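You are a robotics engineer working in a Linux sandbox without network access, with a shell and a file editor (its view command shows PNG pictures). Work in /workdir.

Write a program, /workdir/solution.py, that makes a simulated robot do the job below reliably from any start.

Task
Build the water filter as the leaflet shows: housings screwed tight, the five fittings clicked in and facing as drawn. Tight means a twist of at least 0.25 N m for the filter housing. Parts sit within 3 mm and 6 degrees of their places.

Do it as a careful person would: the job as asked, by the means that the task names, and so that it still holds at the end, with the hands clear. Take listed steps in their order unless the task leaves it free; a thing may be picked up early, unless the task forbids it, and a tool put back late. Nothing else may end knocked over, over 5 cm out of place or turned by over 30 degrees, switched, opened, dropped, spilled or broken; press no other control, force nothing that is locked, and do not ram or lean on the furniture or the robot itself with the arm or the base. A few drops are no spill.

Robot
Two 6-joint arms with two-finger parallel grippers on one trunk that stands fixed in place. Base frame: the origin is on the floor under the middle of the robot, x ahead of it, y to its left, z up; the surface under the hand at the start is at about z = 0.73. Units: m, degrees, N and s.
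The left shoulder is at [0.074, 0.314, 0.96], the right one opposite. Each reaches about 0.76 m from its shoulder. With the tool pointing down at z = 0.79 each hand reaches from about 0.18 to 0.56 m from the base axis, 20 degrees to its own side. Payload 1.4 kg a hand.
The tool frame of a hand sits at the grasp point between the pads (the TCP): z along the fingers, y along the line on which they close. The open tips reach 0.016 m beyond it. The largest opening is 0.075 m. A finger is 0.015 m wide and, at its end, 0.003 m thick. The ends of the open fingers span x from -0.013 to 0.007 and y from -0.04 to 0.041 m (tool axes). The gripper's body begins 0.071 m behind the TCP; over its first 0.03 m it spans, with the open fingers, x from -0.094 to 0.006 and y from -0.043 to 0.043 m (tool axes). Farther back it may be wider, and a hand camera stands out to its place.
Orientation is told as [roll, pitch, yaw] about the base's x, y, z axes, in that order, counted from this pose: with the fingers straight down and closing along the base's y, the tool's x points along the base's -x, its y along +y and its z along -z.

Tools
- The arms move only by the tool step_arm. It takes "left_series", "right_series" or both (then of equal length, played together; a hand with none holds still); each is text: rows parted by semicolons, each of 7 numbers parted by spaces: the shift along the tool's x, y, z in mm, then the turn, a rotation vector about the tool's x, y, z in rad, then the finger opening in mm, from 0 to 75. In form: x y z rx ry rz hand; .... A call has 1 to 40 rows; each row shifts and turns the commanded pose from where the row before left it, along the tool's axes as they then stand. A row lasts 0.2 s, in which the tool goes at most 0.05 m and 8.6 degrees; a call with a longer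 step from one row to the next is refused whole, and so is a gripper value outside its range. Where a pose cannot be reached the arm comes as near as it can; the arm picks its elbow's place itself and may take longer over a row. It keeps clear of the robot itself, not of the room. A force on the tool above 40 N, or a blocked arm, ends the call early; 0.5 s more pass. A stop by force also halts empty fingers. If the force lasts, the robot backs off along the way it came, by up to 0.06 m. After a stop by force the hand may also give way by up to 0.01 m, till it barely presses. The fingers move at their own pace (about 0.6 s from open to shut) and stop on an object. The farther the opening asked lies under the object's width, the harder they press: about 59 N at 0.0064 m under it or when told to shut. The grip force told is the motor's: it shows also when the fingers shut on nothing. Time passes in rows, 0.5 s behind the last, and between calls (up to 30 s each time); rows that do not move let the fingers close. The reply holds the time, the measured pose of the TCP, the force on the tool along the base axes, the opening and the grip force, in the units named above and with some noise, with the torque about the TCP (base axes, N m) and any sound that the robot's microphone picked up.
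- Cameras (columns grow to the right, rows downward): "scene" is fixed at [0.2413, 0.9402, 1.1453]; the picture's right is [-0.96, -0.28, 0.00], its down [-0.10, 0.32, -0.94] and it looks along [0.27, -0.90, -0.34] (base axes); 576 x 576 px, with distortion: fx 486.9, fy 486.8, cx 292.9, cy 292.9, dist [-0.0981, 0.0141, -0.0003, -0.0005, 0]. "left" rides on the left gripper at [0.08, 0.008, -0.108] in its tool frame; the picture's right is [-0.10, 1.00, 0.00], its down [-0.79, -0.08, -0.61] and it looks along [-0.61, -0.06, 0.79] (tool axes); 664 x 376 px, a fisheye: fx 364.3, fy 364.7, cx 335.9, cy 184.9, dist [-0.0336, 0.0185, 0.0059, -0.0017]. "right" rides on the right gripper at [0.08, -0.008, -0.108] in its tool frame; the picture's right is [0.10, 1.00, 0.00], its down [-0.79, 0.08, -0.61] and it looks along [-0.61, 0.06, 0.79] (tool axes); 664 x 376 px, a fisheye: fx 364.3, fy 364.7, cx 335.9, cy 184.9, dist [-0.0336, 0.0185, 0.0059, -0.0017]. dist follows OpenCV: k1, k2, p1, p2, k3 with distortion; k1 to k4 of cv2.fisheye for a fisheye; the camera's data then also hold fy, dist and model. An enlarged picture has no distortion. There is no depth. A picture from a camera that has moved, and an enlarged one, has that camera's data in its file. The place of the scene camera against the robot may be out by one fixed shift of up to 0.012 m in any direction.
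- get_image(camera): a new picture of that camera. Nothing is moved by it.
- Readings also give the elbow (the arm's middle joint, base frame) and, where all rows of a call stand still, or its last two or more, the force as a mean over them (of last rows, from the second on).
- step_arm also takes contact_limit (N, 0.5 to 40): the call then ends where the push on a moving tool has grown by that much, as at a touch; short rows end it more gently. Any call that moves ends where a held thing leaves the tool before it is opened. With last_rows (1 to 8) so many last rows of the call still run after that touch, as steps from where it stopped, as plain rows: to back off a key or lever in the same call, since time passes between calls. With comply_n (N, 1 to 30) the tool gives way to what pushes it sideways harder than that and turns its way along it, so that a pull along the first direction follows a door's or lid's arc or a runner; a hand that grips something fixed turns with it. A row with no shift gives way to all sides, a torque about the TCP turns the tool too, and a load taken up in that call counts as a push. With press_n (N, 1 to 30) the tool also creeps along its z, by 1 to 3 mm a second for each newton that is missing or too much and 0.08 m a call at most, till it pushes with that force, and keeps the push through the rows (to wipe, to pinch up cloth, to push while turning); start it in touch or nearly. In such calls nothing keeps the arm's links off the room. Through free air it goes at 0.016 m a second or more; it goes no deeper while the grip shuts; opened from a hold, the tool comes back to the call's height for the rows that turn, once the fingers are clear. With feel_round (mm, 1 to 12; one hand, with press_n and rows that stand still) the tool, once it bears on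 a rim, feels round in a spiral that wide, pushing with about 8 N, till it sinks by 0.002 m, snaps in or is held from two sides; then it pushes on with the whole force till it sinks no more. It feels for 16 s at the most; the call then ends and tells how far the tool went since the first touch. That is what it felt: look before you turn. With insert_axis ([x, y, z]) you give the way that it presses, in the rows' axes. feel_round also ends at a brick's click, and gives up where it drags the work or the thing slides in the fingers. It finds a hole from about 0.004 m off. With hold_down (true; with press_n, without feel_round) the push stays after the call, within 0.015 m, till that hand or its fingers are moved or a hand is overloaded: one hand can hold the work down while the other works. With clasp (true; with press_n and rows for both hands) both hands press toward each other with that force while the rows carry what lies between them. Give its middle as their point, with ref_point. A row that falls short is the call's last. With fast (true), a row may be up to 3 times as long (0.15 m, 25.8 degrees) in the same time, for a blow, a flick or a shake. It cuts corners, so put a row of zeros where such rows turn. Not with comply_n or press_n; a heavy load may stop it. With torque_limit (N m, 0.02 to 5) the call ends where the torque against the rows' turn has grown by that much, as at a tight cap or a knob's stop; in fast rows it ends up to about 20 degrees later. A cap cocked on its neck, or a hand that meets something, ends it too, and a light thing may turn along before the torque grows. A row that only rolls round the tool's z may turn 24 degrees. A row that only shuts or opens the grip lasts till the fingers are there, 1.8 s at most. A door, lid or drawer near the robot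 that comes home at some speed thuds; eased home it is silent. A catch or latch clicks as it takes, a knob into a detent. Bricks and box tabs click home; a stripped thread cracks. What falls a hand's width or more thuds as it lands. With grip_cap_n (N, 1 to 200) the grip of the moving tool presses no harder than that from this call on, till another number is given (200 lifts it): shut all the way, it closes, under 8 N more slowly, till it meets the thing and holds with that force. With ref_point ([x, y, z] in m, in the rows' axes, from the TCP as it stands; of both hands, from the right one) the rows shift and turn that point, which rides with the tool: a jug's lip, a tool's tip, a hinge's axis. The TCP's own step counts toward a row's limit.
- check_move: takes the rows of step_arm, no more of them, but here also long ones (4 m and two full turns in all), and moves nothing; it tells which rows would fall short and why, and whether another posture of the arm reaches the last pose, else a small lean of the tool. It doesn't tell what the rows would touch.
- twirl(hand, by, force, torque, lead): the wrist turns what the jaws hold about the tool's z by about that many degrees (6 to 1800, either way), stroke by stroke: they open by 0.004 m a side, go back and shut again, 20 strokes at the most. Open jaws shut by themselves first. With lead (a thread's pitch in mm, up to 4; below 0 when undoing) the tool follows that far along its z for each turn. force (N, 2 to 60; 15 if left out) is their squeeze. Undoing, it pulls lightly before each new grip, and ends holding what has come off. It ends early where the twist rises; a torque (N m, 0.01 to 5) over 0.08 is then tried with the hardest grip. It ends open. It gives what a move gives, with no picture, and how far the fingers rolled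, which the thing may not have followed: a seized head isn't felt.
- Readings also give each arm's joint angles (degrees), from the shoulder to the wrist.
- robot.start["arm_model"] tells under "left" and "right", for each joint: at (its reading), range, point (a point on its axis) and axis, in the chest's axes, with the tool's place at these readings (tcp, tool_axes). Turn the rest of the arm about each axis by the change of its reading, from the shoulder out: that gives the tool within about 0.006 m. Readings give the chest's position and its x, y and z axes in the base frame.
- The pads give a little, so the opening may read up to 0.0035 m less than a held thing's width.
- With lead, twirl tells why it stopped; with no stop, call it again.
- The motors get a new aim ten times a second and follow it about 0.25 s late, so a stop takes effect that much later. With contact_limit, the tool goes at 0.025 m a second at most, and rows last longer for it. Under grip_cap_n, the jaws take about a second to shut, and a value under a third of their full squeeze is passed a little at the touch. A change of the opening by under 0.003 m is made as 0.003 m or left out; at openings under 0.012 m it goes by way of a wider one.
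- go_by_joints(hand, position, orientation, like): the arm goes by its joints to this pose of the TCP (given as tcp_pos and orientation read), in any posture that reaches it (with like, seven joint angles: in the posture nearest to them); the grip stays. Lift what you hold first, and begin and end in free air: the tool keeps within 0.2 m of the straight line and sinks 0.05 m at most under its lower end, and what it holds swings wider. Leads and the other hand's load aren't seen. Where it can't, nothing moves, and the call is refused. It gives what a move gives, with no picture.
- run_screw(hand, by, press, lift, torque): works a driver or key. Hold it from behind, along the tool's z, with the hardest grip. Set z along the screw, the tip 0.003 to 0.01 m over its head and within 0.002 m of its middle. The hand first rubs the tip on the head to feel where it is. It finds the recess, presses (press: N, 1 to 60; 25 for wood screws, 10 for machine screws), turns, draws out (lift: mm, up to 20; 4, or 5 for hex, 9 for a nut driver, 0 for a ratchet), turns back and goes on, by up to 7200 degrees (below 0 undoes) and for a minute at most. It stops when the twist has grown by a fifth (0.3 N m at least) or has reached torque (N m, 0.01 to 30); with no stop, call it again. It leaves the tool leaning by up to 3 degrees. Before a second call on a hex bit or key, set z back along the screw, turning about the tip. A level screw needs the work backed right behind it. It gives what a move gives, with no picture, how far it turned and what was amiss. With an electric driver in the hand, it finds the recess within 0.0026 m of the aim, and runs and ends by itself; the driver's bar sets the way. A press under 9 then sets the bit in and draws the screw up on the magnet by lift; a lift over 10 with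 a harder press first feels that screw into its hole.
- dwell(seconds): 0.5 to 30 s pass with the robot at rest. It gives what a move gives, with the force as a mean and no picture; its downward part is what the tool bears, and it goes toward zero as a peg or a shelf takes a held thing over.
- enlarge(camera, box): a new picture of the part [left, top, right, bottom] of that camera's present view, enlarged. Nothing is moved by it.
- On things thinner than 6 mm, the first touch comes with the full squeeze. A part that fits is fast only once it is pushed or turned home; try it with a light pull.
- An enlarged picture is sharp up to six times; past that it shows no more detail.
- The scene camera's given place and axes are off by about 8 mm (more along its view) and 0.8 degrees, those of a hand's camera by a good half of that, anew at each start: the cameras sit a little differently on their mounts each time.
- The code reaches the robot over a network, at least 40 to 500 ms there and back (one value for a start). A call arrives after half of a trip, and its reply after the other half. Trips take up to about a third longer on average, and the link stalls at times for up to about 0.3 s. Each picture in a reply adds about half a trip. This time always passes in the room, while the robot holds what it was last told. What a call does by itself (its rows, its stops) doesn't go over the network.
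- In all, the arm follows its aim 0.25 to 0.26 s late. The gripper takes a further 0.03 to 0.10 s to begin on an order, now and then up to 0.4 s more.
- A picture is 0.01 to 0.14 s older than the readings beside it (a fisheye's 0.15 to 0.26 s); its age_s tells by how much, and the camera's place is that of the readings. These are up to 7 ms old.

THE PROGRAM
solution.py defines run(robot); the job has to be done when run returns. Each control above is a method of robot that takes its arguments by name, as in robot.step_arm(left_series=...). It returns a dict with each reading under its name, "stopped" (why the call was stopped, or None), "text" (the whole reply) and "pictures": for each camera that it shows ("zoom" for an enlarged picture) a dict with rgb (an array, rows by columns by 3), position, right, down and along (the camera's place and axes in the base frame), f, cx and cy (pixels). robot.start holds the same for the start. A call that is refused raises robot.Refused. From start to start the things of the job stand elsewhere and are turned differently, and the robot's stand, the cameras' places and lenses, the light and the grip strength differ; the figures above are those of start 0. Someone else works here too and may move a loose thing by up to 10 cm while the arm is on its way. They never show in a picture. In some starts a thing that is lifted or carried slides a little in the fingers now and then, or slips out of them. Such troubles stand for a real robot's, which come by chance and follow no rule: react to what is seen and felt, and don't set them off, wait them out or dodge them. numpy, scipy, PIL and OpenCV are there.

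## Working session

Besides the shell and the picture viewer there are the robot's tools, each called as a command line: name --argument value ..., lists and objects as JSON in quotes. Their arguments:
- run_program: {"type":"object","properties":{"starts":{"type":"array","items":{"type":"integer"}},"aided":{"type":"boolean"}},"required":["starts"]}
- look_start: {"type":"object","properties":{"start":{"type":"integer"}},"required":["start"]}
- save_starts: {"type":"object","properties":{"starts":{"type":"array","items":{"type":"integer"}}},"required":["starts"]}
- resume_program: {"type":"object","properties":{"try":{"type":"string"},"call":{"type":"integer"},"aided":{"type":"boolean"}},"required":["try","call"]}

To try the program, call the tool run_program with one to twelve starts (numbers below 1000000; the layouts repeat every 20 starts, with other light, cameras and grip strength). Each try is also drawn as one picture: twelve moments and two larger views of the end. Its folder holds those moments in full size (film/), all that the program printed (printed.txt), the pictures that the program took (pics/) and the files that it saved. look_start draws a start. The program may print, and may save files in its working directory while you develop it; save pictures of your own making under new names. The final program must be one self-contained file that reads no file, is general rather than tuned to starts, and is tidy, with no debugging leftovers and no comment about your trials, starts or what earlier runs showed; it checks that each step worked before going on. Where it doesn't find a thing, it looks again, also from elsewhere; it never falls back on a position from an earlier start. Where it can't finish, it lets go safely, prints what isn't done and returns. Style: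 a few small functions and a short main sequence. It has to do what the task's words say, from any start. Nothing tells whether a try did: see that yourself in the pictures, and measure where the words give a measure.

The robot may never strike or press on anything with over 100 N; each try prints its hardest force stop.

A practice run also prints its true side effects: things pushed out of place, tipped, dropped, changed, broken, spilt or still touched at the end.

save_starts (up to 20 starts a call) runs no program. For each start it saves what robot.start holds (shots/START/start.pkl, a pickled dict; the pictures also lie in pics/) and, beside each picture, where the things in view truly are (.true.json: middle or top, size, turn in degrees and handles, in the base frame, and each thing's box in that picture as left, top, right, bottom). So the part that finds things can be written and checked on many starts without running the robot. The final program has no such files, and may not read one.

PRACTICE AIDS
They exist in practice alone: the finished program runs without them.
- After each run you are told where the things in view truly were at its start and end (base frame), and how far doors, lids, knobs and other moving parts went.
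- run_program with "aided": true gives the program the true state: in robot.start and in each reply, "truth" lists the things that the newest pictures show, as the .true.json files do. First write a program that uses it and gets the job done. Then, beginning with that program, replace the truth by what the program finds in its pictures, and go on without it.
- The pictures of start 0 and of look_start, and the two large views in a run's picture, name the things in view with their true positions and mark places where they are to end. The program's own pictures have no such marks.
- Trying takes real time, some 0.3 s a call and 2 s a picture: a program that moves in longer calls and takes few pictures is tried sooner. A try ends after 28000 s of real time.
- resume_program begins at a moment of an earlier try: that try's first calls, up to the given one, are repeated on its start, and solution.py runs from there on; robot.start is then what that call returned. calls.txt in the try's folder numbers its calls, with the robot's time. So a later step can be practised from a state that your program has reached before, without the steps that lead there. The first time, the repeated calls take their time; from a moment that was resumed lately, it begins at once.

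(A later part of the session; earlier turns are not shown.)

```bash
cd /workdir; ls; ls dev src; wc -l src/*.py dev/steps.py dev/common.py dev/hooks.py; cat dev/mk.sh
```

```text
dev
pics
runs
shots
solution.py
src
start0
dev:
base.py
cal1.py
cal2.pkl
cal2.py
common.py
dbg.py
e1.py
e10.py
e11.py
e12.py
e2.py
e3.py
e4.py
e5.py
e6.py
e7.py
e8.py
e9.py
fing.py
geo.py
hooks.py
mk.sh
mont.py
mounts.pkl
o.sh
off.py
pfit.py
plot.py
steps.py
vis.py

src:
s1.py
s2.py
s3.py
s4.py
  315 src/s1.py
  237 src/s2.py
   87 src/s3.py
  115 src/s4.py
   51 dev/steps.py
   40 dev/common.py
   33 dev/hooks.py
  878 total
#!/bin/bash
cd /workdir; cat src/s[1-4].py dev/hooks.py dev/common.py "$@" > solution.py; OMP_NUM_THREADS=1 python3 -c "import solution"
```

```bash
cd /workdir; cat src/s1.py src/s2.py
```

```text
"""Build the water filter of the leaflet. Lengths are in mm, angles in degrees, forces in N.

The arms' readings are some millimetres and degrees out, so each hand finds its true place by laying a model of
the filter's base onto its camera's pictures. Parts are found, and measured in the grip, in the same way.
"""
import itertools
from dataclasses import dataclass
from functools import cached_property, lru_cache

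import cv2
import numpy as np
from scipy.linalg import block_diag
from scipy.spatial import ConvexHull
from scipy.spatial.transform import Rotation


class Trouble(Exception):
    """A step did not work."""


# ---------------------------------------------------------------- poses


def frame(position=(0, 0, 0), turn=(0, 0, 0)):
    """A 4x4 pose from a position and a rotation vector."""
    pose = np.eye(4)
    pose[:3, :3] = cv2.Rodrigues(np.radians(np.asarray(turn, float)))[0]
    pose[:3, 3] = position
    return pose


def carry(pose, points):
    return np.asarray(points, float) @ pose[:3, :3].T + pose[:3, 3]


def inverse(pose):
    return np.linalg.inv(pose)


def nudged(pose, step):
    """The pose shifted by step[:3] and turned about its own origin by step[3:], in outer axes."""
    moved = frame(turn=step[3:]) @ pose
    moved[:3, 3] = pose[:3, 3] + step[:3]
    return moved


def raised(pose, height):
    return frame((0, 0, height)) @ pose


def between(start, end):
    """The step for which nudged(start, step) is end."""
    turn = Rotation.from_matrix(end[:3, :3] @ start[:3, :3].T).as_rotvec(degrees=True)
    return np.r_[end[:3, 3] - start[:3, 3], turn]


def slopes_of(poses_of, x, step=0.01):
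    """How each of the poses that poses_of(x) gives moves with each entry of x."""
    moved = np.array([poses_of(x + step * unit) for unit in np.eye(len(x))])
    change = (moved - poses_of(x)) / step
    spin = np.degrees(change[..., :3, :3] @ moved[..., :3, :3].swapaxes(-1, -2))
    return np.concatenate([change[..., :3, 3], spin[..., (2, 0, 1), (1, 2, 0)]], axis=-1).transpose(1, 2, 0)


def along(poses, pace):
    """Poses on straight lines through these, at most pace mm and a fifth as many degrees apart."""
    for start, goal in zip(poses, poses[1:]):
        step = between(start, goal)
        count = int(np.ceil(max(np.linalg.norm(step[:3]), 5 * np.linalg.norm(step[3:])) / pace))
        for k in range(1, count + 1):
            yield nudged(start, step * k / count)


# ---------------------------------------------------------------- shapes


class Shape:
    """The edges that a thing shows, and the convex solids with which it hides and meets others."""

    def __init__(self):
        self.edges = np.zeros((0, 6))
        self.flanks = []
        self.solids = []

    def line(self, a, b, spacing=4):
        a, b = np.array(a, float), np.array(b, float)
        length = np.linalg.norm(b - a)
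        count = max(1, int(length / spacing))
        points = a + np.outer((np.arange(count) + 0.5) / count, b - a)
        self.edges = np.vstack([self.edges, np.hstack([points, np.tile((b - a) / length, (count, 1))])])
        return self

    def loop(self, corners, spacing=4):
        for a, b in zip(corners, np.roll(corners, 1, axis=0)):
            self.line(a, b, spacing)
        return self

    def circle(self, radius, z, at=np.eye(4)):
        angle = np.linspace(0, 2 * np.pi, int(np.clip(2 * radius, 16, 48)), endpoint=False)
        c, s, zero = np.cos(angle), np.sin(angle), 0 * angle
        points = carry(at, np.c_[radius * c, radius * s, zero + z])
        self.edges = np.vstack([self.edges, np.hstack([points, np.c_[-s, c, zero] @ at[:3, :3].T])])
        return self

    def lump(self, corners):
        """A solid round these corners, without edges to look for."""
        self.solids.append((np.unique(ConvexHull(corners).equations.round(6), axis=0) * (1, 1, 1, -1), None))
        return self

    def box(self, low, high, spacing=4):
        (x0, y0, z0), (x1, y1, z1) = low, high
        plan = [(x0, y0), (x1, y0), (x1, y1), (x0, y1)]
        for z in (z0, z1):
            self.loop([(x, y, z) for x, y in plan], spacing)
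        for x, y in plan:
            self.line((x, y, z0), (x, y, z1), spacing)
        return self.lump(corners_of(low, high))

    def turned(self, profile, bore=0, at=np.eye(4), rims=True):
        """A solid of revolution from its (radius, z) outline, bottom to top."""
        for radius, z in profile * rims:
            self.circle(radius, z, at)
        for (r0, z0), (r1, z1) in zip(profile, profile[1:]):
            if z1 > z0:
                self.flanks.append((r0, z0, r1, z1, at))
                hollow = cone_planes(bore + 1, z0 - 9, bore + 1, z1 + 9, at) if bore else None
                self.solids.append((cone_planes(r0, z0, r1, z1, at), hollow))
        if bore:
            self.circle(bore, profile[0][1], at).circle(bore, profile[-1][1], at)
        return self

    def outline(self, eye):
        """Edge points with their directions, the flanks' included, as seen from eye."""
        found = [self.edges]
        for r0, z0, r1, z1, at in self.flanks:
            x, y, z = carry(inverse(at), eye)
            cosine = (r0 + (r1 - r0) * (z - z0) / (z1 - z0)) / max(np.hypot(x, y), 1e-6)
            if abs(cosine) < 1 and z1 - z0 > 3:
                for angle in np.arctan2(y, x) + np.arccos(cosine) * np.array([1, -1]):
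                    out = np.array([np.cos(angle), np.sin(angle), 0])
                    ends = carry(at, [out * r0 + (0, 0, z0), out * r1 + (0, 0, z1)])
                    found.append(Shape().line(*ends, spacing=3).edges)
        return np.vstack(found)

    def hides(self, points, eye, margin=-0.4):
        """Which points lie behind this shape, grown by margin."""
        hidden = np.zeros(len(points), bool)
        for planes, hollow in self.solids:
            enter, leave = crossing(planes, points, eye, margin)
            enter, leave = np.maximum(enter, 0), np.minimum(leave, 1)
            struck = enter < leave
            if hollow is not None:
                start, end = crossing(hollow, points, eye, -margin - 1)
                struck &= (start > enter) | (end < leave)
            hidden |= struck
        return hidden

    def distances(self, points):
        """Roughly how far each point lies outside this shape."""
        return np.min([(points @ planes[:, :3].T - planes[:, 3]).max(1) for planes, _ in self.solids], axis=0)

    @cached_property
    def skin(self):
        """Points that cover the surface."""
        points = grid((102, 6), (150, 6), (200, 6))
        points = points[np.abs(self.distances(points) + 3) < 3.1]
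        return np.vstack([self.edges[:, :3], points])


def corners_of(low, high):
    return np.array(list(itertools.product(*zip(low, high))), float)


def cone_planes(r0, z0, r1, z1, at):
    angle = np.linspace(0, 2 * np.pi, 24, endpoint=False)
    slope = (r1 - r0) / (z1 - z0)
    sides = np.c_[np.cos(angle), np.sin(angle), np.full(24, -slope), np.full(24, r0 - slope * z0)]
    planes = np.vstack([sides / np.hypot(1, slope), [0, 0, 1, z1], [0, 0, -1, -z0]])
    normals = planes[:, :3] @ at[:3, :3].T
    return np.c_[normals, planes[:, 3] + normals @ at[:3, 3]]


def crossing(planes, points, eye, margin):
    """Where the rays from the points to the eye enter and leave a convex solid (0 to 1)."""
    room = planes[:, 3] + margin - points @ planes[:, :3].T
    rate = (eye - points) @ planes[:, :3].T
    share = room / np.where(np.abs(rate) < 1e-9, 1e-9, rate)
    return np.where(rate < 0, share, -np.inf).max(1), np.where(rate >= 0, share, np.inf).min(1)


# ---------------------------------------------------------------- pictures

GAMMA = 1.8


class Picture:
    def __init__(self, data, pose):
        self.data, self.pose = data, pose
        self.rgb = cv2.GaussianBlur(np.asarray(data["rgb"], np.float32), (0, 0), 0.7)

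    def project(self, points):
        """Pixels of points that are given in the camera's own frame."""
        data = self.data
        side = np.maximum(np.hypot(points[..., 0], points[..., 1]), 1e-9)
        if data.get("model") == "fisheye":
            angle = np.arctan2(side, points[..., 2])
            out = angle * np.polyval(np.r_[data["dist"][::-1], 1], np.minimum(angle, 1.3) ** 2)
        else:
            out = side / np.maximum(points[..., 2], 1e-3)
        focus = data["f"], data.get("fy", data["f"])
        return points[..., :2] * (out / side)[..., None] * focus + (data["cx"], data["cy"])

    def within(self, pixels, border=3):
        return np.all((pixels > border) & (pixels < np.array(self.rgb.shape[1::-1]) - 1 - border), axis=-1)

    def sample(self, pixels):
        flat = pixels.reshape(len(pixels), -1, 2).astype(np.float32)
        values = cv2.remap(self.rgb, flat[..., 0], flat[..., 1], cv2.INTER_LINEAR, borderMode=cv2.BORDER_REPLICATE)
        return values.reshape(pixels.shape[:-1] + (3,))

    def visible(self, shape, pose, blockers=()):
        """The edges that the shape shows at this pose, in its own frame; blockers are (shape, pose, margin)."""
        eye = self.pose[:3, 3]
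        edges = shape.outline(carry(inverse(pose), eye))
        edges = edges[self.within(self.project(carry(inverse(self.pose) @ pose, edges[:, :3])))]
        for other, place, margin in [(shape, pose, -0.4), *blockers]:
            into = inverse(place)
            edges = edges[~other.hides(carry(into @ pose, edges[:, :3]), carry(into, eye), margin)]
        return edges


def pixels_and_normals(picture, edges, pose):
    pixels = picture.project(carry(pose, edges[:, :3]))
    along = picture.project(carry(pose, edges[:, :3] + 0.1 * edges[:, 3:])) - pixels
    along /= np.maximum(np.linalg.norm(along, axis=1, keepdims=True), 1e-9)
    return pixels, along[:, ::-1] * (-1, 1)


def nearest_edges(picture, pixels, normals, reach):
    """For each pixel, how far along its normal the picture has an edge, and how clear that is (0 to 1)."""
    offsets = np.arange(-reach - 1.5, reach + 1.6, 0.5)
    line = pixels[:, None] + offsets[:, None] * normals[:, None]
    aside = 1.2 * normals[:, None, ::-1] * (1, -1)
    light = sum(picture.sample(line + k * aside) for k in (-1, 0, 1)) / 3
    light = 255 * (light / 255) ** GAMMA
    steep = np.linalg.norm((light[:, 2:] - light[:, :-2]) / (light.mean(1, keepdims=True) + 25), axis=2)
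    before, middle, after = steep[:, :-2], steep[:, 1:-1], steep[:, 2:]
    clear = middle ** 2 / (middle ** 2 + 0.05 ** 2)
    merit = (middle >= before) * (middle >= after) * clear * middle ** 0.3 * np.exp(-(offsets[2:-2] / reach) ** 2)
    pick = np.arange(len(pixels)), merit.argmax(1)
    fine = (after[pick] - before[pick]) / np.maximum(2 * middle[pick] - before[pick] - after[pick], 1e-6)
    return offsets[2:-2][pick[1]] + 0.25 * np.clip(fine, -1, 1), clear[pick] * (merit[pick] > 0)


def fit(sights, poses_of, doubt, start=None, reaches=(8, 6, 4, 3, 2, 2, 2)):
    """Lay edges onto pictures. Each sight is (picture, edges); poses_of(x) gives their poses in the cameras'
    frames for the unknowns x, which are expected round zero with the covariance doubt.
    Returns x, its covariance and, for each sight, which edges were met."""
    belief = np.linalg.inv(doubt)
    x = np.zeros(len(doubt)) if start is None else start
    couplings = slopes_of(poses_of, x)
    for reach in reaches:
        normal, right, met = belief.copy(), -belief @ x, []
        for (picture, edges), pose, coupling in zip(sights, poses_of(x), couplings):
            if not len(edges):
                met.append(np.zeros(0))
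                continue
            pixels, normals = pixels_and_normals(picture, edges, pose)
            moved = [picture.project(carry(nudged(pose, step), edges[:, :3])) for step in 0.01 * np.eye(6)]
            slopes = ((moved - pixels) * normals).sum(2).T / 0.01 @ coupling
            miss, clear = nearest_edges(picture, pixels, normals, reach)
            weight = clear * picture.within(pixels) / (1 + (2.5 * miss / reach) ** 2)
            normal += slopes.T @ (slopes * weight[:, None])
            right += slopes.T @ (weight * miss)
            met.append((clear > 0.3) & (np.abs(miss) < 1.2))
        x = x + np.linalg.solve(normal, right)
    return x, np.linalg.inv(normal), met


def share_of(*met):
    """The share of edges that were met; a few alone do not count for much."""
    return sum(np.sum(hits) for hits in met) / max(30, sum(len(hits) for hits in met))


def edge_maps(picture, blur):
    """Edge strength for each of eight normal directions."""
    dx, dy = (cv2.Sobel(np.log(picture.rgb + 25), cv2.CV_32F, i, 1 - i) / 8 for i in (1, 0))
    total = (dx ** 2 + dy ** 2).sum(2)
    maps = []
    for angle in np.arange(8) * np.pi / 8:
        power = ((dx * np.cos(angle) + dy * np.sin(angle)) ** 2).sum(2)
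        strength = ((power / (total + 1e-9)) ** 4 * total / (total + 0.05 ** 2)).astype(np.float32)
        maps.append(cv2.GaussianBlur(strength, (0, 0), blur) - cv2.GaussianBlur(strength, (0, 0), 4 * blur))
    return np.array(maps)


def edge_scores(picture, edges, poses, blur=2):
    """How well the edges lie on the picture's for each of many poses in the camera's frame."""
    maps, scores = edge_maps(picture, blur), []
    for batch in np.array_split(poses, 1 + len(poses) * len(edges) // 200000):
        points = edges[:, :3] @ batch[:, :3, :3].transpose(0, 2, 1) + batch[:, None, :3, 3]
        pixels = picture.project(points)
        along = picture.project(points + edges[:, 3:] @ batch[:, :3, :3].transpose(0, 2, 1)) - pixels
        way = np.round(np.arctan2(along[..., 0], -along[..., 1]) * 8 / np.pi).astype(int) % 8
        inside = picture.within(pixels)
        column, row = np.moveaxis(np.round(pixels * inside[..., None]).astype(int), -1, 0)
        scores.append((maps[way, row, column] * inside).mean(1))
    return np.concatenate(scores)


def grid(*ranges):
    """All combinations of steps, each range given as (extent to either side, spacing)."""
    return np.array(list(itertools.product(*(np.arange(-(e // s), e // s + 1) * s for e, s in ranges))), float)


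# ---------------------------------------------------------------- the robot's build

CHEST = frame((0, 0, 960))
DOWNWARD = frame(turn=(0, 180, 0))
LINKS = [((20, 0, 0), (0, 1, 0)), ((0, 0, 264), (0, 1, 0)), ((-60, 0, 245), (0, 1, 0))]
JOINT_LOW, JOINT_HIGH = np.array([-148, -88, 30, -88, 2, -118]), np.array([173, 118, 175, 88, 178, 118])
CAMERA_MOUNT = {"left": frame((80, 7.8, -107), (-28.42, -31.37, 91.75)),
                "right": frame((79.9, -7.8, -107.7), (-30.57, -27.72, 81.1))}
FINGER_BACK = [(5.9, 3.14, 12.4), (6.0, 5.06, 1.4), (6.0, 7.37, -11.6), (6.8, 13.94, -29.6), (6.8, 21.5, -47.6)]
FINGER_FRONT = [(-12.7, 0.77, 10.4), (-22.1, 0.77, -1.6), (-29.6, 0.77, -13.6), (-37.1, 0.77, -25.6)]
OPEN = 75


def hand_pose(position, lean=0, heading=0, roll=0):
    """A tool pose with the fingers leaning from straight down toward the heading."""
    return frame(position, (0, 0, heading)) @ frame(turn=(roll, 0, 0)) @ frame(turn=(0, -lean, 0)) @ DOWNWARD


@lru_cache
def gripper(width):
    """The hand's shape in its tool frame, with the edges of the fingers that its own camera sees."""
    shape = Shape().lump(corners_of((-94, -43, -200), (6, 43, -62)))
    for side in (1, -1):
        def placed(points):
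            return (np.array(points) + (0, width / 2, 0)) * (1, side, 1)
        for curve in (FINGER_BACK, FINGER_FRONT)[:1 + (width > 30)]:
            for a, b in zip(placed(curve), placed(curve)[1:]):
                shape.line(a, b, 2.5)
        shape.line(*placed([(3.8, 0.5, 18.2), (3.8, 2, 18.2)]), 0.5)
        knuckle = [(6, 0, -12), (-29, 0, -12), (6, 7.5, -12), (-29, 5, -12)]
        shape.lump(placed(knuckle + [(6, 0, 16), (-9, 0, 16), (6, 3, 16), (-9, 3, 16)]))
        shape.lump(placed(knuckle + [(6, 0, -66), (-66, 0, -66), (6, 28, -66), (-66, 20, -66)]))
    return shape


CAMERA_CORNERS = corners_of((68, -24, -134), (102, 24, -100))
CAMERA_BODY = Shape().lump(np.vstack([CAMERA_CORNERS, corners_of((0, -15, -190), (6, 15, -130))]))
HAND_SKIN = np.vstack([gripper(OPEN).skin[::3], CAMERA_BODY.skin[::3]])


def chain(joints, side):
    """The TCP's pose in the chest's frame at six joint angles, with each joint's axis and a point on it."""
    links = [((60, 300 * side, 0), (0, 0, -side)), *LINKS, ((0, 0, 73.5), (-side, 0, 0)), ((0, 0, 0), (0, 0, -side))]
    pose, axes, points = np.eye(4), [], []
    for (offset, axis), angle in zip(links, joints - np.array([0, 0, 0, 0, 90, 0])):
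        pose = pose @ frame(offset, np.multiply(axis, angle))
        axes.append(pose[:3, :3] @ axis)
        points.append(pose[:3, 3])
    return pose @ frame((44.1, 0, 166.8)), np.array(axes), np.array(points)


def solve_joints(pose, side):
    """The joint angles, elbow up, for a TCP pose in the chest's frame; beyond its reach the arm is stretched out."""
    wrist = carry(pose, (-44.1, 0, -166.8)) - (60, 300 * side, 0)
    swing = np.degrees(np.arctan2(wrist[1], wrist[0]))
    into = frame(turn=(0, 0, -swing))
    pitch, bend, spin = Rotation.from_matrix((into @ pose)[:3, :3]).as_euler("YXZ", degrees=True)
    out, _, up = carry(into, wrist) - (20, 0, 0) - carry(frame(turn=(0, pitch, 0)), (0, 0, 73.5))
    upper, fore = 264, np.hypot(60, 245)
    span = np.clip(np.hypot(out, up), upper - fore + 0.01, upper + fore - 0.01)
    shoulder = np.degrees(np.arctan2(out, up) - np.arccos((upper ** 2 + span ** 2 - fore ** 2) / (2 * upper * span)))
    elbow = np.degrees(np.arccos((span ** 2 - upper ** 2 - fore ** 2) / (2 * upper * fore)) + np.arctan2(60, 245))
    flex = (pitch - shoulder - elbow + 180) % 360 - 180
    return np.array([-side * swing, shoulder, elbow, flex, 90 - side * bend, -side * spin])


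def weight_levers(joints, side):
    """How hard the hand's weight pulls each joint round, as a share of its pull on a lever of 300 mm."""
    pose, axes, points = chain(joints, side)
    return (np.cross(carry(pose, (-44, 0, -110)) - points, (0, 0, -1)) * axes).sum(1) / 300


# ---------------------------------------------------------------- one arm

# What may be amiss in an arm's readings: the stand (6), the joints' zeros (6), their sag (6) and a local rest (6).
ERROR_MEAN = np.r_[0, 0, 0, 0, -0.7, 0, np.zeros(6), 0, 0.1, 0.7, 1.3, 0.2, 0, np.zeros(6)]
ERROR_SPREAD = np.r_[12, 8, 5, 0.4, 0.4, 0.5, 0.6, 0.6, 0.7, 3.5, 2, 2, 0.01, 0.4, 0.5, 0.6, 0.3, 0.01, np.full(6, 0.13)]
BACKLASH, GIVE = np.array([0.17, 0, 0, 0.03, 0.04, 0.04]), np.array([0.06, 0.06, 0.06, 0, 0, 0])
FRICTION = np.array([0.42, 0.98, 0.55, 0.55, 0.38, 0.4])
RUN_UP = np.array([0.9, 1, 1, 1, 1.2, 1])
SMALLEST_TURN = np.array([0.04, 0.04, 0.05, 0.07, 0.08, 0.1])
STIFFNESS = np.radians([80, 80, 80, 10, 10, 10])


def leeway(joints):
    """How far the joint nearest to one of its limits is from it."""
    return min(*(joints - JOINT_LOW), *(JOINT_HIGH - joints))


class Arm:
    """Moves a hand to true poses: it keeps an estimate of the readings' errors and of the joints' friction."""

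    def __init__(self, robot, name):
        self.robot, self.name, self.side = robot, name, 1 if name == "left" else -1
        self.mount = CAMERA_MOUNT[name]
        self.errors, self.doubt = ERROR_MEAN.copy(), np.diag(ERROR_SPREAD ** 2)
        self.bias, self.friction = np.zeros(6), FRICTION
        self.joints = self.aim = np.delete(robot.start[f"{name}_joint angles"], 2)
        self.command, self.opening = chain(self.aim, self.side)[0], OPEN
        self.read(robot.start)

    def read(self, reply):
        told = frame(np.multiply(reply[f"{self.name}_tcp_pos"], 1000))
        told[:3, :3] = Rotation.from_euler("xyz", reply[f"{self.name}_orientation"], degrees=True).as_matrix()
        motors = solve_joints(inverse(CHEST) @ told @ DOWNWARD, self.side)
        lead = self.aim - self.bias - motors
        self.joints = motors - GIVE * lead - BACKLASH * np.tanh(lead / 0.2)
        self.width, self.reply = 1000 * reply[f"{self.name}_width"], reply

    def forget(self, angle):
        """The local part of the errors fades as the joints turn."""
        keep = np.r_[np.ones(18), np.full(6, np.exp(-0.15 - angle / 25))]
        self.errors = self.errors * keep
        self.doubt = self.doubt * np.outer(keep, keep) + np.diag((1 - keep ** 2) * ERROR_SPREAD ** 2)

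    def pose_with(self, errors):
        stand, zeros, sag, rest = errors.reshape(4, 6)
        true = self.joints + zeros + rest + sag * weight_levers(self.joints, self.side)
        return nudged(CHEST, stand) @ chain(true, self.side)[0]

    @property
    def pose(self):
        return self.pose_with(self.errors)

    def joints_for(self, goal):
        stand, zeros, sag, rest = self.errors.reshape(4, 6)
        joints = plain = solve_joints(inverse(nudged(CHEST, stand)) @ goal, self.side) - zeros - rest
        for _ in range(2):
            joints = plain - sag * weight_levers(joints, self.side)
        return joints

    def path(self, poses, pace):
        return [self.joints_for(pose) for pose in along(poses, pace)]

    def drive(self, aims, rest=2, **options):
        """Send the motors through these joint aims, a row for each, and then let them rest."""
        rows = []
        for aim in aims:
            for pose in along([self.command, chain(aim, self.side)[0]], 40):
                row = between(np.eye(4), inverse(self.command) @ pose)
                shift, turn = row[:3].round(1), np.radians(row[3:]).round(4)
                rows.append(" ".join(f"{value:.4f}" for value in (*shift, *turn, self.opening)))
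                self.command = self.command @ frame(shift, np.degrees(turn))
            self.aim = aim
        rows += [f"0 0 0 0 0 0 {self.opening:.1f}"] * rest
        for first in range(0, len(rows), 40):
            reply = self.robot.step_arm(**{f"{self.name}_series": ";".join(rows[first:first + 40])}, **options)
            if reply["stopped"]:
                break
        self.read(reply)
        if reply["stopped"]:
            raise Trouble(f"the {self.name} arm was stopped: {reply['stopped']}")

    def follow(self, path, free=True):
        """Go through these joint angles, leading each joint by its friction. In free air the lead is learned,
        and the motors are eased at the end so that nothing creeps."""
        last, ways, aims = self.joints, np.zeros(6), []
        self.forget(np.abs(path[-1] - last).max())
        for joints in path:
            moves = np.abs(joints - last) > SMALLEST_TURN
            ways = np.where(moves, np.sign(joints - last), ways)
            aims = aims or [last + self.bias + 0.9 * ways * self.friction]
            last = np.where(moves, joints, last)
            aims.append(last + self.bias + ways * self.friction)
        self.drive(aims + [aims[-1]] * 2 + [last + self.bias] * free, rest=0)
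        if free:
            surprise = np.clip(last - self.joints, -0.8, 0.8) * np.abs(ways)
            self.bias = self.bias + 0.25 * surprise
            self.friction = np.clip(self.friction + 0.06 * ways * surprise, 0.5 * FRICTION, 2 * FRICTION)

    def move(self, *goals, pace=25, free=True):
        self.follow(self.path([self.pose, *goals], pace) or [self.joints], free)

    def lower(self, goal, height=12):
        """Come down onto a pose in free air. Joints stick and jump over small angles, so each is given a run-up."""
        top = raised(goal, height)
        down = [self.joints_for(top), *self.path([top, goal], max(3.1, height / 10))]
        travel = down[-1] - down[0]
        ways = np.where(np.abs(travel) > 0.3, np.sign(travel), 1)
        extra = ways * np.maximum(RUN_UP - ways * travel, 0)
        path = self.path([self.pose, top], 12)[:-1]
        path += [joints - extra * left for joints, left in zip(down, np.linspace(1, 0, len(down)))]
        self.follow(path)

    def settle(self, goal, allowed, height=12):
        """Come down onto a pose again and again, till the hand stops within the allowed distances of it."""
        for attempt in range(10):
            self.lower(goal, 10 if attempt else height)
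            if np.linalg.norm(between(goal, self.pose)[:3] / allowed) < 1 + attempt / 8:
                break
        print('     settle',attempt,f1(between(goal, self.pose)[:3]))

    def strain(self, point, force, torque=(0, 0, 0)):
        """How far the motors' aims must lead for the hand to put this force (N) and torque (N m) on a point."""
        pose, axes, points = chain(self.joints, self.side)
        into = pose @ inverse(self.pose)
        force, torque = into[:3, :3] @ force, into[:3, :3] @ torque
        return ((np.cross(carry(into, point) - points, force) / 1000 + torque) * axes).sum(1) / STIFFNESS

    def ease(self):
        """Take the strain off the motors where the hand stands."""
        for _ in range(3):
            before = self.joints
            self.drive(np.linspace(self.aim, self.joints + self.bias, 4)[1:], rest=1)
            if np.abs(self.joints - before).max() < 0.3:
                break

    def jump(self, goal):
        """Go to a pose in free air by the robot's own planning, which also sets the motors' aim afresh."""
        self.aim = self.joints_for(goal)
        self.command = chain(self.aim, self.side)[0]
        told = CHEST @ self.command @ DOWNWARD
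        angles = Rotation.from_matrix(told[:3, :3]).as_euler("xyz", degrees=True)
        self.read(self.robot.go_by_joints(hand=self.name, position=(told[:3, 3] / 1000).tolist(),
                                          orientation=angles.tolist(), like=np.insert(self.aim, 2, 0).tolist()))
        self.drive([])

    def grip(self, opening, force=200):
        self.opening = opening
        self.drive([], rest=7, grip_cap_n=force)

    def picture(self):
        return Picture(self.robot.get_image(camera=self.name)["pictures"][self.name], self.pose @ self.mount)

    def find_mount(self):
        """Measure how the camera sits on the hand, from the fingers in its picture."""
        picture, hand = self.picture(), gripper(round(self.width, 1))
        edges, steps = picture.visible(hand, self.pose), grid(*[(12, 1.5)] * 3, *[(0, 1)] * 3)

        def seen(step):
            return [inverse(nudged(CAMERA_MOUNT[self.name], step))]
        best = steps[edge_scores(picture, edges, np.array([seen(step)[0] for step in steps]), 3).argmax()]
        step, _, met = fit([(picture, edges)], seen, np.diag([3.3] * 3 + [0.27] * 3) ** 2, best)
        self.mount = inverse(seen(step)[0])
        return share_of(*met)
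```

```bash
cd /workdir; cat src/s3.py src/s4.py
```

```text
# ---------------------------------------------------------------- the parts

COLLARS = [frame((34.5, y, 0)) for y in (85, 0, -85)]
PORTS = [frame((-45.5, y, 0)) for y in (122, 60, 0, -60, -122)]
BOARD = -30


def base_shape():
    shape = Shape().box((-77.5, -145, -26.5), (77.5, 145, 0), 5)
    for at in PORTS:
        shape.circle(6.2, 0, at)
    for at in COLLARS:
        shape.turned([(22.85, 0), (22.85, 13.5)], 19.3, at).turned([(5.4, 0), (5.4, 22.5), (3.9, 24)], at=at)
        shape.loop(carry(at, [(-49.8, -27.2, 0), (-37.6, -27.2, 0), (-37.6, 27.2, 0), (-49.8, 27.2, 0)]))
    return shape


def brace_shape():
    shape = Shape().box((-14, -105, 0), (14, 105, 12))
    for y in (-85, 0, 85):
        shape.circle(6.8, 12, frame((0, y, 0)))
    return shape


def tap_shape():
    shape = Shape().turned([(9.6, 2), (9.6, 25.2)])
    bend = [(0, 32.2 * (np.cos(a) - 1), 103.7 + 32.2 * np.sin(a)) for a in np.linspace(0, np.pi, 9)]
    pipe = np.array([(0, 0, 25.2), *bend, (0, -64.4, 94)])
    for start, way in zip(pipe, np.diff(pipe, axis=0)):
        at = frame(start, (np.degrees(np.arctan2(-way[1], way[2])), 0, 0))
        shape.turned([(5.1, 0), (5.1, np.linalg.norm(way))], at=at, rims=False)
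    return shape


def elbow_shape():
    nozzle = [(7.2, 10), (7.2, 24.1), (7.8, 24.1), (7.8, 28.9)]
    return Shape().turned([(9.8, 2), (9.8, 32)]).turned(nozzle, at=frame((0, 0, 23.6), (-90, 0, 0)))


@dataclass(eq=False)
class Kind:
    shape: Shape
    width: float
    grip: tuple
    squeeze: float
    seat: float
    mouth: float
    stands: float = 0


RING = Kind(Shape().turned([(28.9, 0.7), (28.9, 4.6)], 23.4), 5, (-5, 26, 17.5), 20, 0, 13.5, 8)
CARTRIDGE = Kind(Shape().turned([(17.1, 0), (17.1, 6.3), (17.1, 84.7), (17.1, 91.2), (5.2, 91.2), (5.2, 101)]), 34, (-4, 0, 64), 25, 0, 24)
CAP = Kind(Shape().turned([(20, 0), (20, 10.7), (17, 15.2)]), 40, (-6, 0, 17.5), 20, 91.5, 102)
HOUSING = Kind(Shape().turned([(27.35, 0), (27.35, 114), (20, 118.4), (5.7, 118.4), (5.7, 132)]), 54.5, (-3, 0, 95), 30, 5, 107)
BRACE = Kind(brace_shape(), 28, (0, 0, 17), 40, 123, 137)
GAUGE = Kind(Shape().turned([(18.5, 11.1), (18.5, 26.7)]).circle(16.9, 26.7), 37, (0, 0, 25), 40, 0, 12, 14)
DRAIN = Kind(Shape().turned([(10.8, 2.6), (10.8, 19.3), (9.5, 20.3)]), 21.6, (0, 0, 20), 40, 0, 12, 14)
VALVE = Kind(Shape().turned([(10.5, 2), (10.5, 10.5)]).box((-5.1, -18.5, 11.2), (5.1, 18.5, 25.8), 2.5), 37, (0, 0, 24), 40, 0, 12, 14)
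TAP = Kind(tap_shape(), 19.2, (0, 0, 22), 40, 0, 12, 14)
ELBOW = Kind(elbow_shape(), 19.6, (0, 0, 22), 40, 0, 12, 14)
BASE = Kind(base_shape(), 0, (0, 0, 0), 0, 0, 0)

# How far a part may lie from where it is thought to be: shifts and turns, in the hand's axes if it is held.
STANDING = (5, 5, 0.5, 0.2, 0.2, 3)
HELD = (2, 0.7, 2, 0.7, 2.5, 0.7)
SEATED = (0.4, 0.4, 1.5, 0.8, 0.8, 2)
FIXED = (0.001,) * 6


class Part:
    def __init__(self, name, kind, socket=None, place=None):
        self.name, self.kind, self.shape, self.socket = name, kind, kind.shape, socket
        self.hand, self.place, self.spread, self.share = None, place, STANDING, 0

    @property
    def pose(self):
        return self.hand.pose @ self.place if self.hand else self.place

    def pass_to(self, hand, spread):
        pose = self.pose
        self.hand, self.place, self.spread = hand, inverse(hand.pose) @ pose if hand else pose, spread

    def moved(self, step):
        """Its place after a small step; a held part turns about the pads."""
        return frame(step[:3], step[3:]) @ self.place if self.hand else nudged(self.place, step)


# ---------------------------------------------------------------- the bench


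class Bench:
    """What is known of the base, the parts and the two hands."""

    def __init__(self, robot):
        self.left, self.right = self.arms = Arm(robot, "left"), Arm(robot, "right")
        self.base, self.parts = Part("base", BASE), []
        self.base.spread = FIXED

    def blockers(self, but):
        things = [(part.shape, part.pose, 1) for part in [self.base, *self.parts] if part is not but]
        return things + [(gripper(round(arm.width)), arm.pose, 2) for arm in self.arms]

    def observe(self, arms, parts=()):
        """Take a picture with each arm, and fit the arms' errors and the parts' places to them all at once.
        Each part, the base too, is left with the share of its edges that were met."""
        pictures, parts = [arm.picture() for arm in arms], [self.base, *parts]
        states = [(arm.errors, arm.doubt) for arm in arms], [part.place for part in parts]
        tries = []
        for reaches, slack in (((10, 8, 6, 4, 3, 2), 0), ((24, 20, 16, 12, 9, 6, 4, 3, 2), 0.3)):
            self.restore(arms, parts, states)
            for arm in arms:
                arm.doubt = arm.doubt + np.diag(np.r_[np.zeros(18), np.full(6, slack ** 2)])
            met = self.match(arms, pictures, parts, reaches)
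            tries.append((share_of(*met) - slack / 5, ([(arm.errors, arm.doubt) for arm in arms], [part.place for part in parts]), met))
            if all(len(hits) < 30 or hits.mean() > 0.6 for hits in met):
                break
        _, state, met = max(tries, key=lambda entry: entry[0])
        self.restore(arms, parts, state)
        for k, part in enumerate(parts):
            part.share = share_of(*met[k::len(parts)])
        for arm, picture in zip(arms, pictures):
            picture.pose = arm.pose @ arm.mount
        return pictures

    @staticmethod
    def restore(arms, parts, state):
        for arm, (errors, doubt) in zip(arms, state[0]):
            arm.errors, arm.doubt = errors, doubt
        for part, place in zip(parts, state[1]):
            part.place = place

    def match(self, arms, pictures, parts, reaches, start=None):
        errors, places = [arm.errors for arm in arms], [part.place for part in parts]
        cuts = np.cumsum([24] * len(arms) + [6] * len(parts))
        doubt = block_diag(*[arm.doubt for arm in arms], *[np.diag(part.spread) ** 2 for part in parts])

        def apply(x):
            steps = np.split(x, cuts)
            for arm, error, step in zip(arms, errors, steps):
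                arm.errors = error + step
            for part, place, step in zip(parts, places, steps[len(arms):]):
                part.place = place
                part.place = part.moved(step)
            for arm, picture in zip(arms, pictures):
                picture.pose = arm.pose @ arm.mount
            poses = [part.pose for part in parts]
            return [inverse(picture.pose) @ pose for picture in pictures for pose in poses]
        x = np.zeros(len(doubt)) if start is None else start
        for stage in (reaches, (3, 2, 2)):
            apply(x)
            sights = [(picture, picture.visible(part.shape, part.pose, self.blockers(part)))
                      for picture in pictures for part in parts]
            x, rest, met = fit(sights, apply, doubt, x, stage)
        apply(x)
        for arm, cut in zip(arms, cuts):
            arm.doubt = rest[cut - 24:cut, cut - 24:cut]
        return met

    def other(self, arm):
        return self.right if arm is self.left else self.left

    def load(self, arm):
        return [part for part in self.parts if part.hand is arm]

    def cloud(self, but=(), hands=()):
        """Points on all that is in the way, with hands at these poses."""
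        points = [carry(part.pose, part.shape.skin) for part in [self.base, *self.parts] if part not in but]
        return np.vstack(points + [carry(pose, HAND_SKIN) for pose in hands])

    def room(self, pose, cloud, width, load=()):
        """How near a hand at this pose, and the parts it holds, come to the points of the cloud or the board."""
        points = carry(inverse(pose), cloud)
        points = points[np.all(np.abs(points - (0, 0, -60)) < (140, 140, 180), axis=1)]
        solids = [(gripper(round(width)), np.eye(4)), (CAMERA_BODY, np.eye(4))]
        solids += [(part.shape, part.place) for part in load]
        gaps = [shape.distances(carry(inverse(at), points)).min(initial=99) for shape, at in solids]
        lows = [carry(pose, CAMERA_CORNERS)] + [carry(pose @ part.place, part.shape.edges[:, :3]) for part in load]
        return min(*gaps, np.vstack(lows)[:, 2].min() - self.base.pose[2, 3] - BOARD)

    def comfort(self, arm, poses, cloud, width):
        """A mark for working at these poses: up to 0 where the joints and the hand have room to spare."""
        joints = [arm.joints_for(pose) for pose in poses]
        spare = min(map(leeway, joints))
        if spare < 2:
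            return -np.inf
        room = min(self.room(pose, cloud, width) for pose in poses)
        twist = max(abs(angles[4] - 90) + abs(angles[5]) for angles in joints)
        return -(max(0, 40 - spare) / 8) ** 2 - (max(0, 16 - room) / 3) ** 2 - (twist / 50) ** 2

    def travel(self, arm, goal):
        """Take the hand to a pose over and round whatever is in the way."""
        start, load, width = arm.pose, self.load(arm), max(arm.width, arm.opening)
        cloud = self.cloud(load, [self.other(arm).pose])
        least = min(20, *(self.room(pose, cloud, width, load) - 2 for pose in (start, goal)))
        low = min(start[2, 3], goal[2, 3])
        for rise, back in sorted(itertools.product(range(0, 241, 20), range(0, 201, 40)), key=sum):
            ends = [frame((-back, 0, max(0, low + rise - pose[2, 3]))) @ pose for pose in (start, goal)]
            route = [start, *ends, goal]
            if all(leeway(joints) > 0 for joints in arm.path(route, 40)) and all(
                    self.room(pose, cloud, width, load) > least for pose in along(route, 12)):
                return arm.move(*route[1:])
        raise Trouble(f"no free way for the {arm.name} hand")
```

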